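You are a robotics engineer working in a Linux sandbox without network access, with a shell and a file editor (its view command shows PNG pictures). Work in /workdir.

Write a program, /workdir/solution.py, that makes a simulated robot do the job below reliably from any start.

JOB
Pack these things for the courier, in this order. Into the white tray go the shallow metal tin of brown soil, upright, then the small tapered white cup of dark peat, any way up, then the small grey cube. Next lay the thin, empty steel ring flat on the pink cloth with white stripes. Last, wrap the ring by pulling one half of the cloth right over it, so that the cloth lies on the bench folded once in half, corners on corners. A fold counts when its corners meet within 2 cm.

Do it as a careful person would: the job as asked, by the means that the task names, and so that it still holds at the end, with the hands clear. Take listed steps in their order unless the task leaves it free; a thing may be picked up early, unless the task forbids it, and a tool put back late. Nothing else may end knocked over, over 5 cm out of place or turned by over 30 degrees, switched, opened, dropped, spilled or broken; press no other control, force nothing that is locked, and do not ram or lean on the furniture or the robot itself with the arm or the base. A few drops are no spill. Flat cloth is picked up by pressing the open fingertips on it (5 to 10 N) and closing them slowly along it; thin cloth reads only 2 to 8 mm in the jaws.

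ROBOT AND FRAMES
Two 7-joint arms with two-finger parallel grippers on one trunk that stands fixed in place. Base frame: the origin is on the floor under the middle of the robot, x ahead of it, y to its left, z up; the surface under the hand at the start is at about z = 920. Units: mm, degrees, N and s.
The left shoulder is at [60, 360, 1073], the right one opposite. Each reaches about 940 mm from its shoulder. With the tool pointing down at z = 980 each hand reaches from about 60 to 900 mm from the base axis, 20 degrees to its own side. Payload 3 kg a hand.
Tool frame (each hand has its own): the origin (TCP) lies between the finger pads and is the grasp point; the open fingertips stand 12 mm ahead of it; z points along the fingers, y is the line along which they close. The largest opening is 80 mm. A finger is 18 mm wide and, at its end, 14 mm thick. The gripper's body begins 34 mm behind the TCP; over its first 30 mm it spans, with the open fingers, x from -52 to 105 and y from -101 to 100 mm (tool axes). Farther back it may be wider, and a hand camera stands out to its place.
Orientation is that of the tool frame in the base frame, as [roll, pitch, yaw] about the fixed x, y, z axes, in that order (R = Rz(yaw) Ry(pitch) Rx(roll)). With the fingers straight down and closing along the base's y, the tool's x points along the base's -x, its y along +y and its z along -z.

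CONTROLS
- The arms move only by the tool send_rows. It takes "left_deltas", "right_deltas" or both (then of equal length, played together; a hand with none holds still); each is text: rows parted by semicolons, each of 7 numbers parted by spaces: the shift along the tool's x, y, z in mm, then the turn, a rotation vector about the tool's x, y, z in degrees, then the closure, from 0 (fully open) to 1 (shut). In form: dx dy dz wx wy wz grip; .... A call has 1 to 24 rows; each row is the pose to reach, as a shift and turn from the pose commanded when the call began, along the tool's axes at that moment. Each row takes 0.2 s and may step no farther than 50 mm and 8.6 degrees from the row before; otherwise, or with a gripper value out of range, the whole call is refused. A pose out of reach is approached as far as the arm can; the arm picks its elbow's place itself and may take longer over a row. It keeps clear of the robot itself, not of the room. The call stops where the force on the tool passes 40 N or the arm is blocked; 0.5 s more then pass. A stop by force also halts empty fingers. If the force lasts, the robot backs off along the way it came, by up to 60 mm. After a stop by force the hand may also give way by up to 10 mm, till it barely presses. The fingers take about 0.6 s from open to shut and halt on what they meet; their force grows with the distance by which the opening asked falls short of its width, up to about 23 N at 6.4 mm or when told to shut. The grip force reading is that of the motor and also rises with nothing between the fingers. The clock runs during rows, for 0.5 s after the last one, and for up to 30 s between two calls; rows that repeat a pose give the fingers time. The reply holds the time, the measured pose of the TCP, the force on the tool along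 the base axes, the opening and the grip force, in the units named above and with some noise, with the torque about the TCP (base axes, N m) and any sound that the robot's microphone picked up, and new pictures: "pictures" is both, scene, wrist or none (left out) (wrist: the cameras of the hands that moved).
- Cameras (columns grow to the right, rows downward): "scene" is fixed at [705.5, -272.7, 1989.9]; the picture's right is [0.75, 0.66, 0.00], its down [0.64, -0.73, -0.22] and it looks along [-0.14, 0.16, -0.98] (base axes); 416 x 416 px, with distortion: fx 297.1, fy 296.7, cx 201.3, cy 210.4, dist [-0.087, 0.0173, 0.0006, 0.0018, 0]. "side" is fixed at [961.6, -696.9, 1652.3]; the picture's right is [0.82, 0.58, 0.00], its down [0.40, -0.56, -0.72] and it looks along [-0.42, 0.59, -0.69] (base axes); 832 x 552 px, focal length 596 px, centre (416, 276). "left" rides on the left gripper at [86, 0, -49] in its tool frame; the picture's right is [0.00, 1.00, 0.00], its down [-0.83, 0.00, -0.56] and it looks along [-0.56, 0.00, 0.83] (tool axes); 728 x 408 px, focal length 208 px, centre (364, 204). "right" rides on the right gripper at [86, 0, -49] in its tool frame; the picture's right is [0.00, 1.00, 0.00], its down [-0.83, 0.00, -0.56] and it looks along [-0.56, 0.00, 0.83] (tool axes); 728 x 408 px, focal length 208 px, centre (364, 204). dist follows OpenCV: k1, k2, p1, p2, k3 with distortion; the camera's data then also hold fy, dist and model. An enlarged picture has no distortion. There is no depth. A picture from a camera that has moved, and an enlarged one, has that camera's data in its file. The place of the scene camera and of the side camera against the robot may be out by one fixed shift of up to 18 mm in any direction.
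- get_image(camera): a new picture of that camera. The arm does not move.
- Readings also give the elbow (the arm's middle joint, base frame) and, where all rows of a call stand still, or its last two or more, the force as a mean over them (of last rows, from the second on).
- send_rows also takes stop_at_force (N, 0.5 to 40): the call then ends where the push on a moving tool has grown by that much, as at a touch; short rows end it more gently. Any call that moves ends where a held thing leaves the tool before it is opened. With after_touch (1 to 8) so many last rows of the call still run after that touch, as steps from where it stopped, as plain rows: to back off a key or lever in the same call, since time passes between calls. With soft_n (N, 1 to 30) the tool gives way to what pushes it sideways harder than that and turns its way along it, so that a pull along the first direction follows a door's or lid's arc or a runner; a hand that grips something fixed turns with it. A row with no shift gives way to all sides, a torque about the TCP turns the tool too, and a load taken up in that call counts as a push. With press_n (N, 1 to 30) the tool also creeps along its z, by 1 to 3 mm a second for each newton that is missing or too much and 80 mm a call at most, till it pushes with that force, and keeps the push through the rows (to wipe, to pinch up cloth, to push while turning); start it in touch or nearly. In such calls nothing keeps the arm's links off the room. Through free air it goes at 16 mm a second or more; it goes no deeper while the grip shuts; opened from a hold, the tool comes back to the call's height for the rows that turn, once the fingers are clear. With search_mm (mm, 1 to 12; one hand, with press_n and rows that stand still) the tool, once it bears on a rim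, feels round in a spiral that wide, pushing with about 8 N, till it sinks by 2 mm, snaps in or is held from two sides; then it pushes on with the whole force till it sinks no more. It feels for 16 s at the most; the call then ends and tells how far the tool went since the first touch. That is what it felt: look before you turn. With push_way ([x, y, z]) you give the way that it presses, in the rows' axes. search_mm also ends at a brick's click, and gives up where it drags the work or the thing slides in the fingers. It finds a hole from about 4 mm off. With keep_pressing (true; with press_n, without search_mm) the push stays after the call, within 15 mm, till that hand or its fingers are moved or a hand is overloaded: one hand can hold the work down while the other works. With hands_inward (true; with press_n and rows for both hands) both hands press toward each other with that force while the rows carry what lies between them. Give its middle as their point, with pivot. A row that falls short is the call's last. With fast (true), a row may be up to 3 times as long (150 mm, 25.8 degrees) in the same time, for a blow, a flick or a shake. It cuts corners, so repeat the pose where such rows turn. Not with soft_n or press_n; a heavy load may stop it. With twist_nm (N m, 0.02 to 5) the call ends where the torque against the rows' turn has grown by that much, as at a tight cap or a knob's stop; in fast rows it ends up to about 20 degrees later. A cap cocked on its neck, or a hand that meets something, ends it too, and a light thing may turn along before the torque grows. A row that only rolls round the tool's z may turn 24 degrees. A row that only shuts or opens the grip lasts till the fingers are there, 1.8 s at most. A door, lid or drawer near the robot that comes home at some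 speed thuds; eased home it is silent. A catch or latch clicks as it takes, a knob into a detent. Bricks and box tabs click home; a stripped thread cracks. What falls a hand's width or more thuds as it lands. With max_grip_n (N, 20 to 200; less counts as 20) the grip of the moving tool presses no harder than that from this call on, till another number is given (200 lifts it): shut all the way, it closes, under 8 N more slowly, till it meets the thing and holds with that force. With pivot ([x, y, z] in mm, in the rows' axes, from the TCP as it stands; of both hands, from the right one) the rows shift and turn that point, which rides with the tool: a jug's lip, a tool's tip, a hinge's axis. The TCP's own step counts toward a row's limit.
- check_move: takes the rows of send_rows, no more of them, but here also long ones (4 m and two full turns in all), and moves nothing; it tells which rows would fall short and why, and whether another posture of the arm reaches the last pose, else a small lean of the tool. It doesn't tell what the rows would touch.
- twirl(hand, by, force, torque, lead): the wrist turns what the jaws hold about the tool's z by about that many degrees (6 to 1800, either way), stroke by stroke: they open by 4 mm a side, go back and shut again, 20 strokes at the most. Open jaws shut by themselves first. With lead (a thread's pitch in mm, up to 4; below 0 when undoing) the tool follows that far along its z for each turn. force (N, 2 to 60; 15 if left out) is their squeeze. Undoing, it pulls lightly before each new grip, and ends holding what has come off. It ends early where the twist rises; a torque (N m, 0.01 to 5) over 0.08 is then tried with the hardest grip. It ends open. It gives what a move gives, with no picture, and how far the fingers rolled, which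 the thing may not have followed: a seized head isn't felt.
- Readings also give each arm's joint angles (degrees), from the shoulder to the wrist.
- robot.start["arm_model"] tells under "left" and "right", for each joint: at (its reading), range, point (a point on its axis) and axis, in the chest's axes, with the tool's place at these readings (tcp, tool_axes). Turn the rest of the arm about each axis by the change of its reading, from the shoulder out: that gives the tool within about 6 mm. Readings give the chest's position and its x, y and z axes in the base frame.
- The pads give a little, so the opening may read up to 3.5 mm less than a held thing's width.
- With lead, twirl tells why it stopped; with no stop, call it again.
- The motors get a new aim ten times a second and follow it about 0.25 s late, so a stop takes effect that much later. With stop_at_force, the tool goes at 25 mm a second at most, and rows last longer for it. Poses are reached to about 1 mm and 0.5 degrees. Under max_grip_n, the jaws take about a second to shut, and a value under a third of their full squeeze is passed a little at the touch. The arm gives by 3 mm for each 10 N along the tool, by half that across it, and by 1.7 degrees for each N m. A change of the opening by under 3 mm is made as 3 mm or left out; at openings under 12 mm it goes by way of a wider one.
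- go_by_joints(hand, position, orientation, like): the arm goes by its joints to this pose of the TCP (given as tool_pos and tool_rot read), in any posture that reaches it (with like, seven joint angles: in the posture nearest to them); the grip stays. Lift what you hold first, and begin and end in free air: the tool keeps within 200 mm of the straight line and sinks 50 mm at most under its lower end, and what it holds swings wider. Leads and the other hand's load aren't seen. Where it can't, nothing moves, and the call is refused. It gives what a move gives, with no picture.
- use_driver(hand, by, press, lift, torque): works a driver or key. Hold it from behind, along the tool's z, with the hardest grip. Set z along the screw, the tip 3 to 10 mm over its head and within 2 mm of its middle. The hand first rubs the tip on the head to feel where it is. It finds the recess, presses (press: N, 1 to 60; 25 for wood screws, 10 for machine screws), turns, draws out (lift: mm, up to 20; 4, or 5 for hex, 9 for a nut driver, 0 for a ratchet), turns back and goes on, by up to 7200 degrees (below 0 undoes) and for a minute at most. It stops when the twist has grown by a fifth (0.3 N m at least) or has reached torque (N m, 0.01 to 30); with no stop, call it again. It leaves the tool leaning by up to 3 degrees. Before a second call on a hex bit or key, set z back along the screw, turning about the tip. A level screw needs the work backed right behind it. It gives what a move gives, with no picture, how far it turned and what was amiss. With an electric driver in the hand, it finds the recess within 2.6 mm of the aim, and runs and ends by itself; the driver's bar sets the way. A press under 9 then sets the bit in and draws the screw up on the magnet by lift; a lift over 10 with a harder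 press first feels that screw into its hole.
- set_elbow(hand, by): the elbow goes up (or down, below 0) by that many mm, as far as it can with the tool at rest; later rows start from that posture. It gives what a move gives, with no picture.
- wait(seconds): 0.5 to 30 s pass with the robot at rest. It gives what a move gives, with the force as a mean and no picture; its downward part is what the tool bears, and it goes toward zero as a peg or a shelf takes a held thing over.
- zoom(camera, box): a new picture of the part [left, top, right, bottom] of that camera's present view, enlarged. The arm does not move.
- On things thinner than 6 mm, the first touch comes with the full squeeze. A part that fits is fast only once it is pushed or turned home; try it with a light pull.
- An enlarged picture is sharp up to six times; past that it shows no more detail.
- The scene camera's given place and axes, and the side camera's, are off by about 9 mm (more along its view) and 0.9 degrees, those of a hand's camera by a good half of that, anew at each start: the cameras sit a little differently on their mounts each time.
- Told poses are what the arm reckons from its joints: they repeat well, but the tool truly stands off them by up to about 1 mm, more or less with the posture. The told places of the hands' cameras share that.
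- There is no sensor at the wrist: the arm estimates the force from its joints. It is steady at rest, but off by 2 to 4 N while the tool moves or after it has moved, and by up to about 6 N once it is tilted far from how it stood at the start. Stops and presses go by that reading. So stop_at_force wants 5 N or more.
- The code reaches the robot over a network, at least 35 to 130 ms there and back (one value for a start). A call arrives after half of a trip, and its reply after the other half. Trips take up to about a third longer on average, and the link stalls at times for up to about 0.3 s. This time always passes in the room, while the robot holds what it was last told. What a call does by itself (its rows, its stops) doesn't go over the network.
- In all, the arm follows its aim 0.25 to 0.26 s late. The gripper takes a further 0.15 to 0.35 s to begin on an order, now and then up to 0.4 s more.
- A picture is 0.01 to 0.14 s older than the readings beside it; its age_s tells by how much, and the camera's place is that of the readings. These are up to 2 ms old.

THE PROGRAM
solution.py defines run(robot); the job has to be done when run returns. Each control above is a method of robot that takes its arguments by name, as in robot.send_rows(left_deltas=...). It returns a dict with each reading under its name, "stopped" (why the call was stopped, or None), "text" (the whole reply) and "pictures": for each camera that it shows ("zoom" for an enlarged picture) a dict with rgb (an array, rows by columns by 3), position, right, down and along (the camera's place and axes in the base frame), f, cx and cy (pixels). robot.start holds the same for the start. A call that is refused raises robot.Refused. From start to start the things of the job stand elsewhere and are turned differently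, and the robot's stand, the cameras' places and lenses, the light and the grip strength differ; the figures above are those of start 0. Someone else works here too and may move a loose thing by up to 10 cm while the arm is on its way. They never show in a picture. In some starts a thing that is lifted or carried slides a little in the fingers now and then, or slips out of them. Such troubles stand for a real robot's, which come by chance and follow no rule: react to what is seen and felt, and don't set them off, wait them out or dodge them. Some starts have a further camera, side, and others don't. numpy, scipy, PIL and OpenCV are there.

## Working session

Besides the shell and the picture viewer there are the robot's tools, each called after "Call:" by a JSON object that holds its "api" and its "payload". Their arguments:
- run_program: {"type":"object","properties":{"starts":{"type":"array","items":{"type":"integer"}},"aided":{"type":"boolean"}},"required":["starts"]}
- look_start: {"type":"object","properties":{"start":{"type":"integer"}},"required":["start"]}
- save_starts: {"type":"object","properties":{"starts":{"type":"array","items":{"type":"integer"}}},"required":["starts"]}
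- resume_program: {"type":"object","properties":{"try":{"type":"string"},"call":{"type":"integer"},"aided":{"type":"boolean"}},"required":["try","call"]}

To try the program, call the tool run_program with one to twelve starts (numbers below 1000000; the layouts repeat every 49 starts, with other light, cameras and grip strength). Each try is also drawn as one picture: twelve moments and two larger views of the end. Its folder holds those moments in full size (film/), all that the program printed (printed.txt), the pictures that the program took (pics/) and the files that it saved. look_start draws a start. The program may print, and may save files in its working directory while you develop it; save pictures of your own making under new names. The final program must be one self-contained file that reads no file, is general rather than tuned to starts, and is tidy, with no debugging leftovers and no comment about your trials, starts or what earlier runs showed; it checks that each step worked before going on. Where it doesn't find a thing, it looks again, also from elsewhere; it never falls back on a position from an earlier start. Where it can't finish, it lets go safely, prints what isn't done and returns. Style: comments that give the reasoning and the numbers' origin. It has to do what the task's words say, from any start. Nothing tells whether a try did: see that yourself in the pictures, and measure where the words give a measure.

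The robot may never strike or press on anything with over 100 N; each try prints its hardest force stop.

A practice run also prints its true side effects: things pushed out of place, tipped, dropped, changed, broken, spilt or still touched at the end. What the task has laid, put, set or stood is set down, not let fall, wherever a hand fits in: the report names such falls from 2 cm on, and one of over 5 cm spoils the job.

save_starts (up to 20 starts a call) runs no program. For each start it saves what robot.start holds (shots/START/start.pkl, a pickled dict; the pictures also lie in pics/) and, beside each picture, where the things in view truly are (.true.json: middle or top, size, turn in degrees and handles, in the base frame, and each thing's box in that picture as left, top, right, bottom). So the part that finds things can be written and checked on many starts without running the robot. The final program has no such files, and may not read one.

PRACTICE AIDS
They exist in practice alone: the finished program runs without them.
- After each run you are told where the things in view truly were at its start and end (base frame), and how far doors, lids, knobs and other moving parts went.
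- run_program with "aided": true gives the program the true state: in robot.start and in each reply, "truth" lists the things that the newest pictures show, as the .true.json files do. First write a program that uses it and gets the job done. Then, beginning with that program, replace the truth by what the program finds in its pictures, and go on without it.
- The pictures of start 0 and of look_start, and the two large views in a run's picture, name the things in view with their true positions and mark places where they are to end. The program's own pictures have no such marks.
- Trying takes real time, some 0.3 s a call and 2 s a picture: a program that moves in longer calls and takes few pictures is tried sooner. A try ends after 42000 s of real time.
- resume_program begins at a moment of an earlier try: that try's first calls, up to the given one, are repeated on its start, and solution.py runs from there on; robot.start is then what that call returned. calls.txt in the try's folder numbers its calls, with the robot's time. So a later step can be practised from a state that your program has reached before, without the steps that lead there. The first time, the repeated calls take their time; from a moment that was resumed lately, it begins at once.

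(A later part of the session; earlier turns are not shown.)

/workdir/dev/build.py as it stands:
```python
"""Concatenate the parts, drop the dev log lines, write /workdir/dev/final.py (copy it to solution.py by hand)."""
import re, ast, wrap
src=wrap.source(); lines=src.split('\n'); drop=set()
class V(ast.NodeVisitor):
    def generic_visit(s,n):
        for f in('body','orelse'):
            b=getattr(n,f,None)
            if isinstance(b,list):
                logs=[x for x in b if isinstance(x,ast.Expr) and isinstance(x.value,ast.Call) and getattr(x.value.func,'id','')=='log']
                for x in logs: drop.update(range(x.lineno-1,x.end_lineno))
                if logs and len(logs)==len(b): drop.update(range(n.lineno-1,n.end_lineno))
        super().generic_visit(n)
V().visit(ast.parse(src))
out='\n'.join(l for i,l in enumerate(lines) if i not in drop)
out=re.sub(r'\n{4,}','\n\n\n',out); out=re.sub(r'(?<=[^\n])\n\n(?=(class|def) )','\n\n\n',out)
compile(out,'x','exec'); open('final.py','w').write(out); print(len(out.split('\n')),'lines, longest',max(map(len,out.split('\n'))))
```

```bash
cd /workdir; ls dev; grep -n "LEAD" dev/*.py | head -20
```

```text
__pycache__
a_base.py
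b_see.py
build.py
c_arm.py
col.py
common.py
d_plan.py
e_job.py
ed.py
faults.json
final.py
fold1.py
fold_results_014.txt
fold_results_015.txt
fold_results_016.txt
fold_results_017.txt
fold_results_019.txt
frozen.txt
lib.py
p1.py
rail.py
rail2.py
rep.py
replay.py
sh.py
t_bias.py
t_cast.py
t_cast0.py
t_cast2.py
t_cast3.py
t_cast4.py
t_cloth.py
t_cloth2.py
t_crop.py
t_crop2.py
t_cube.py
t_cubelog.sh
t_edge.py
t_edge2.py
t_end.py
t_end2.py
t_face.py
t_face2.py
t_face3.py
t_fc.py
t_fc2.py
t_fin.py
t_fin2.py
t_fk.py
t_gap.py
t_hid.py
t_lean.py
t_lie.py
t_ly3.py
t_ly4.py
t_ly5.py
t_ly6.py
t_ly7.py
t_mask.py
t_mis.py
t_miss.py
t_pinch.py
t_pk.py
t_plan.py
t_pore.py
t_pore2.py
t_pore3.py
t_pore4.py
t_pore5.py
t_pore6.py
t_pore7.py
t_pore8.py
t_rail.py
t_rail2.py
t_rail3.py
t_re.py
t_sag.py
t_sag2.py
t_sag3.py
t_see.py
t_shift.py
t_slide.py
t_slow.py
t_snap.py
t_stat.py
t_surv.py
t_tray.py
t_tray2.py
t_wheel.py
t_wheel2.py
t_wheel3.py
variants.json
wrap.py
x_drop.py
x_fault.py
x_fold.py
x_pinch.py
x_rel.py
dev/d_plan.py:256:    PINCH_Z, RELEASE_Z, LEAD = CLOTH_TOP + 12, CLOTH_TOP + 25, 15
dev/d_plan.py:296:        more, release = best(self.mirrored(source), -inset - self.LEAD, self.RELEASE_Z, 0.2, stroke)
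dev/final.py:1284:    PINCH_Z, RELEASE_Z, LEAD = CLOTH_TOP + 12, CLOTH_TOP + 25, 18
dev/final.py:1324:        more, release = best(self.mirrored(source), -inset - self.LEAD, self.RELEASE_Z, 0.2, stroke)
dev/x_fold.py:18:    Fold.EDGE_INSET,Fold.SIDE_INSET,Fold.OPENING,Fold.RELEASE_Z,Fold.LEAD,Fold.ARC=P['inset'],P['side'],P['opening'],P['z'],P['lead'],P['arc']
```

```bash
cd /workdir/dev; sed -n 235,310p d_plan.py
```

```text
    def cost(things):
        return 5 * sum(norm(things[thing.kind].xy - thing.xy) for thing in packed) - norm(things[CUBE].xy - away)

    return min(map(mirrored, grid((-1, 1), (-1, 1))), key=cost)


def tray_places(tray, kind):
    """Places on the tray's floor where the thing fits."""
    room = np.subtract(TRAY.half, TRAY_WALL + kind.half[0] + 5)
    places = tray.xy + grid(*(np.linspace(-half, half, int(half / 4) + 1) for half in room)) @ spin(tray.yaw).T
    return np.c_[places, np.full(len(places), TRAY_FLOOR)]


class Fold:
    """One way of folding: for each hand, the corner that it takes and the one that this goes onto."""
    # The jaws close across the edge. The outer fingertip has to stand 0 to 7 mm on the cloth: with
    # less the cloth pleats, with more the tab that the pinch turns over won't open again.
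    OPENING, EDGE_INSET = 28, 17
    SIDE_INSET = 30  # nearer to the side, the corner curls over
    # The fingertips, 12 mm below the TCP, pinch on the cloth, and let go high enough for the tab to
    # drop out. The cloth that hangs from them then lays the pinched spot 15 mm ahead of the TCP.
    PINCH_Z, RELEASE_Z, LEAD = CLOTH_TOP + 12, CLOTH_TOP + 25, 15
    # The jaws then open to 40 mm and go on by this much, so that the rear finger strokes the tab flat.
    STROKE, STROKE_OPENING = 47, 40
    SPREAD = 8  # arched over the ring, the upper half draws each of its corners in by about this much
    ARC = 105  # the free half is 135 mm long; a lower arc leaves it slack, so the other half lies still

    def __init__(self, source, target):
        self.source, self.target = dict(zip(HANDS, source)), dict(zip(HANDS, target))
        self.middle = np.mean([source, target], (0, 1))
        self.inset = dict.fromkeys(HANDS, self.EDGE_INSET)  # of the pinch, from the corner
        # Cloth is never quite square, and doesn't shear: a half can only be mirrored in a crease.
        # The corners miss least if that is halfway between square to the sides and along the edges.
        along = unit(np.sum(target - source, 0))
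        edge = unit(source[0] + target[0] - source[1] - target[1])
        self.way = unit(2 * along - (along @ edge) * edge)
        self.left = unit(edge - (edge @ self.way) * self.way)

    def mirrored(self, place):
        return place - 2 * ((place - self.middle) @ self.way) * self.way

    def pose(self, hand, corner, along, z, tilt, opening):
        """A pose by a corner, with the jaws closing along the fold's way and the camera outward."""
        outward = SIDE[hand] * self.left
        xy = corner + along * self.way - self.SIDE_INSET * outward
        return unwound(hand, np.r_[xy, z, bearing(-outward), tilt, opening])

    def ends(self, hand, obstacles):
        """The cost, and the poses of the pinch and the release at the tilts that suit them best."""
        def best(corner, along, z, dislike, stroke):
            poses, strokes = (
                np.array([self.pose(hand, *place, tilt, opening) for tilt in range(-20, 21, 5)])
                for *place, opening in ((corner, along, z, self.OPENING),
                                        (corner + stroke, along, self.PINCH_Z, self.STROKE_OPENING)))
            costs = dislike * abs(poses[:, 4]) + np.max(
                [strain(hand, part) + arm_crowding(hand, part, obstacles) for part in (poses, strokes)], 0)
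            return costs.min(), poses[costs.argmin()]

        source, inset = self.source[hand], self.inset[hand]
        cost, pinch = best(source, inset, self.PINCH_Z, 0.4, 0)
        stroke = self.STROKE * self.way + self.SPREAD * SIDE[hand] * self.left
        more, release = best(self.mirrored(source), -inset - self.LEAD, self.RELEASE_Z, 0.2, stroke)
        return cost + more, pinch, release

    def arc(self, pinch, release, first, last):
        """Poses along the arc from one angle to another, with the jaws shut."""
        angles = np.radians(np.linspace(first, last, int(abs(last - first) / 10) + 1))[:, None]
        poses = pinch + (release - pinch) * (1 - np.cos(angles)) / 2
        poses[:, 2] += self.ARC * np.sin(angles[:, 0])
        poses[:, 5] = 0
        return poses

    def ring_place(self):
        """On the half that stays, with its side 10 mm from the crease.

        There the cloth rises for the bend anyway. Nearer to the edge, the ring pulls the corners in.
```

```bash
cd /workdir/dev; sed -i 's/CLOTH_TOP + 25, 15$/CLOTH_TOP + 25, 17/; s/lays the pinched spot 15 mm ahead/lays the pinched spot 17 mm ahead/' d_plan.py; python wrap.py; python build.py; awk '{ if (length>m) m=length } END {print m, NR}' final.py; grep -n "log(\|print(\|truth\|open(\|LEAD" final.py; python -m pyflakes final.py 2>&1 | head; python -c "import ast;ast.parse(open('final.py').read())"; cp final.py ../solution.py; cp final.py ../data/final060.py; diff ../data/final055.py final.py
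```

```text
frozen
2019 lines, longest 120
120 2018
515:    gx, gy = slopes(blur(np.log(grey + 25), 0.7))
650:    grey = np.pad(blur(np.log(grey + 10), 1), 8, "edge")
1305:    PINCH_Z, RELEASE_Z, LEAD = CLOTH_TOP + 12, CLOTH_TOP + 25, 17
1345:        more, release = best(self.mirrored(source), -inset - self.LEAD, self.RELEASE_Z, 0.2, stroke)
1530:                print("The cup is nowhere else, and shows faintly at the tray.")
1536:        print(f"The {kind.name} shows only faintly.")
1623:            print("The cube lies on another face than it did.")
1630:        print("Not sure that the cube is the same way up as before; it is packed as it lies.")
1684:            print(f"Gripping anew: the {kind.name} has slid down in the fingers.")
1784:                print(f"Trying again: {trouble}.")
1974:            print("Trying again: a hand lost the cloth.")
1985:                    print(f"The {hand} hand can't set down what it holds, and keeps hold of it.")
2012:                print(f"Not done: {'; '.join(name for name, _ in todo)}. Reason: {trouble}.")
2014:            print(f"Beginning again with {name}: {trouble}.")
2017:            print(f"Done: {todo.pop(0)[0]}.")
python3.13: No module named pyflakes
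181d180
< PEG = Kind("something", (10, 10), 10, 40, 0, 0)  # stands for what is felt but not seen
331a331,336
>     def sample(self, image, points):
>         """What the picture, or a map made from it, holds at these rows of points."""
>         place, frame = self.frame()
>         q = ((points - place) @ frame @ self.lens.T).astype(np.float32)
>         return cv2.remap(image, q[..., :2] / q[..., 2:], None, cv2.INTER_LINEAR)
> 
643,645c648
<     place, frame = view.frame()
<     q = ((points - place) @ frame @ view.lens.T).astype(np.float32).reshape(len(span), -1, 3)
<     grey = cv2.remap(view.rgb, q[..., :2] / q[..., 2:], None, cv2.INTER_LINEAR).mean(2, dtype=np.float32)
---
>     grey = view.sample(view.rgb, points.reshape(len(span), -1, 3)).mean(2, dtype=np.float32)
659a663,680
> def sag(before, after, thing, lift):
>     """How far a thing slid down in the fingers in this lift: the drop at which it looks most as it did."""
>     rim, normals = thing.outline()
>     height, eye = thing.kind.height, before.frame()[0]
>     # Its top and the side that faces the camera, each with a margin that takes in the edges.
>     facing = rim[(heading(normals) * (eye[:2] - thing.xy - rim)).sum(1) > 0]
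>     points = np.vstack([np.c_[share * rim, np.full(len(rim), height)] for share in np.linspace(0.2, 1.1, 20)]
>                        + [np.c_[facing, np.full(len(facing), z)] for z in range(-2, height)])
>     points = (points + np.r_[thing.xy, thing.foot])[None]
>     shown = before.sample(before.open, points) > 0
>     first, second = (edge_field(Colours(view.rgb).grey, 1.0) for view in (before, after))
>     first = before.sample(first, points)[shown].ravel()
>     # By 30 mm even the cube would have left the fingertips.
>     later = np.array([after.sample(second, points + lift - (0, 0, drop))[shown].ravel() for drop in range(30)])
>     scores = later @ first / (norm(later) + 1e-9)
>     return np.argmax(scores)
> 
> 
981c1002
<     def tried(self, paths):
---
>     def tried(self, paths, pace=BRISK):
984c1005
<             self.move(paths)
---
>             self.move(paths, pace)
1283,1284c1304,1305
<     # drop out. The cloth that hangs from them then lays the pinched spot 18 mm ahead of the TCP.
<     PINCH_Z, RELEASE_Z, LEAD = CLOTH_TOP + 12, CLOTH_TOP + 25, 18
---
>     # drop out. The cloth that hangs from them then lays the pinched spot 17 mm ahead of the TCP.
>     PINCH_Z, RELEASE_Z, LEAD = CLOTH_TOP + 12, CLOTH_TOP + 25, 17
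1357a1379
> EMPTY = 0.9  # jaws that have shut on nothing read less than this; thin cloth reads 2 mm or more
1642,1643c1664,1666
<     def take(self, hand, kind, grip):
<         rig = self.rig
---
>     def lift(self, hand, kind, grip):
>         """Grip the thing and lift it. Returns by how much it then hangs lower than it should."""
>         rig, thing = self.rig, self.things[kind]
1650c1673,1674
<         rig.load[hand] = load_points(self.things[kind], grip)
---
>         before, start = rig.view(hand), rig.pose[hand][:3]
>         rig.load[hand] = load_points(thing, grip)
1651a1676,1687
>         return sag(before, rig.view(hand), thing, rig.pose[hand][:3] - start)
> 
>     def take(self, hand, kind, grip):
>         """Lift the thing, and again if it slides: it would drag the tray along, which it clears by only 15 mm."""
>         rig = self.rig
>         for spare in (2, 1, 0):
>             if self.lift(hand, kind, grip) < 8 or not spare:
>                 return
>             print(f"Gripping anew: the {kind.name} has slid down in the fingers.")
>             rig.lower(hand, opened(grip, 0))
>             rig.jaws(hand, grip[5], max_grip_n=200)
>             rig.load[hand] = None
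1692c1728
<             felt.append(replace(holding(thing, grip, pose), kind=PEG))  # something unseen lies there
---
>             # Something lies there that the load hid. Step back to see what; if nothing shows, keep off the spot.
1693a1730,1734
>             self.carry_to(hand, kind, grip)
>             self.update(self.look(pose[:2], hand), pose[:2], kind)
>             met = holding(thing, grip, pose)
>             if crowding(met.points(), self.obstacles(kind)) < GRAZE:
>                 felt.append(met)
1704c1745,1747
<         self.rig.move({hand: [at_height(pose, max(pose[2], BENCH + kind.height + HOVER + 10))]}, (15, 3, 80))
---
>         path, pace = [at_height(pose, max(pose[2], BENCH + kind.height + HOVER + 10))], (15, 3, 80)
>         if not self.rig.tried({hand: path}, pace):  # one slip may stop two calls
>             self.rig.move({hand: path}, pace)
1851c1894
<         return all(self.rig.width(hand) > 0.9 for hand in HANDS)  # thin cloth reads 2 mm or more
---
>         return all(self.rig.width(hand) > EMPTY for hand in HANDS)
1936,1937c1979,1980
<         """Set down whatever is still held, open the jaws and raise the hands."""
<         rig = self.rig
---
>         """Set down whatever is still held, open the jaws and raise the hands. Returns whether both are free."""
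>         rig, free = self.rig, True
1939c1982
<             if rig.pose[hand][5] == 0:
---
>             if rig.pose[hand][5] == 0 and rig.width(hand) > EMPTY:
1942a1986
>                     free = False
1944c1988,1989
<                 rig.jaws(hand, min(rig.width(hand) + 20, 80))
---
>                 rig.jaws(hand, min(rig.width(hand) + 20, 80), max_grip_n=200)
>             rig.load[hand] = None
1946a1992
>         return free
1958,1960c2004,2016
<     try:
<         while todo:
<             todo[0][1]()
---
>     repeated = None
>     while todo:
>         name, step = todo[0]
>         try:
>             step()
>         except Exception as trouble:  # whatever went wrong, the hands still have to let go
>             # Each step begins by looking, so it can be begun once more from whatever state is left.
>             if not job.let_go() or not isinstance(trouble, Trouble) or name == repeated:
>                 print(f"Not done: {'; '.join(name for name, _ in todo)}. Reason: {trouble}.")
>                 return
>             print(f"Beginning again with {name}: {trouble}.")
>             repeated = name
>         else:
1962,1963d2017
<     except Exception as trouble:  # whatever went wrong, the hands still have to let go
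<         print(f"Not done: {'; '.join(name for name, _ in todo)}. Reason: {trouble}.")
```

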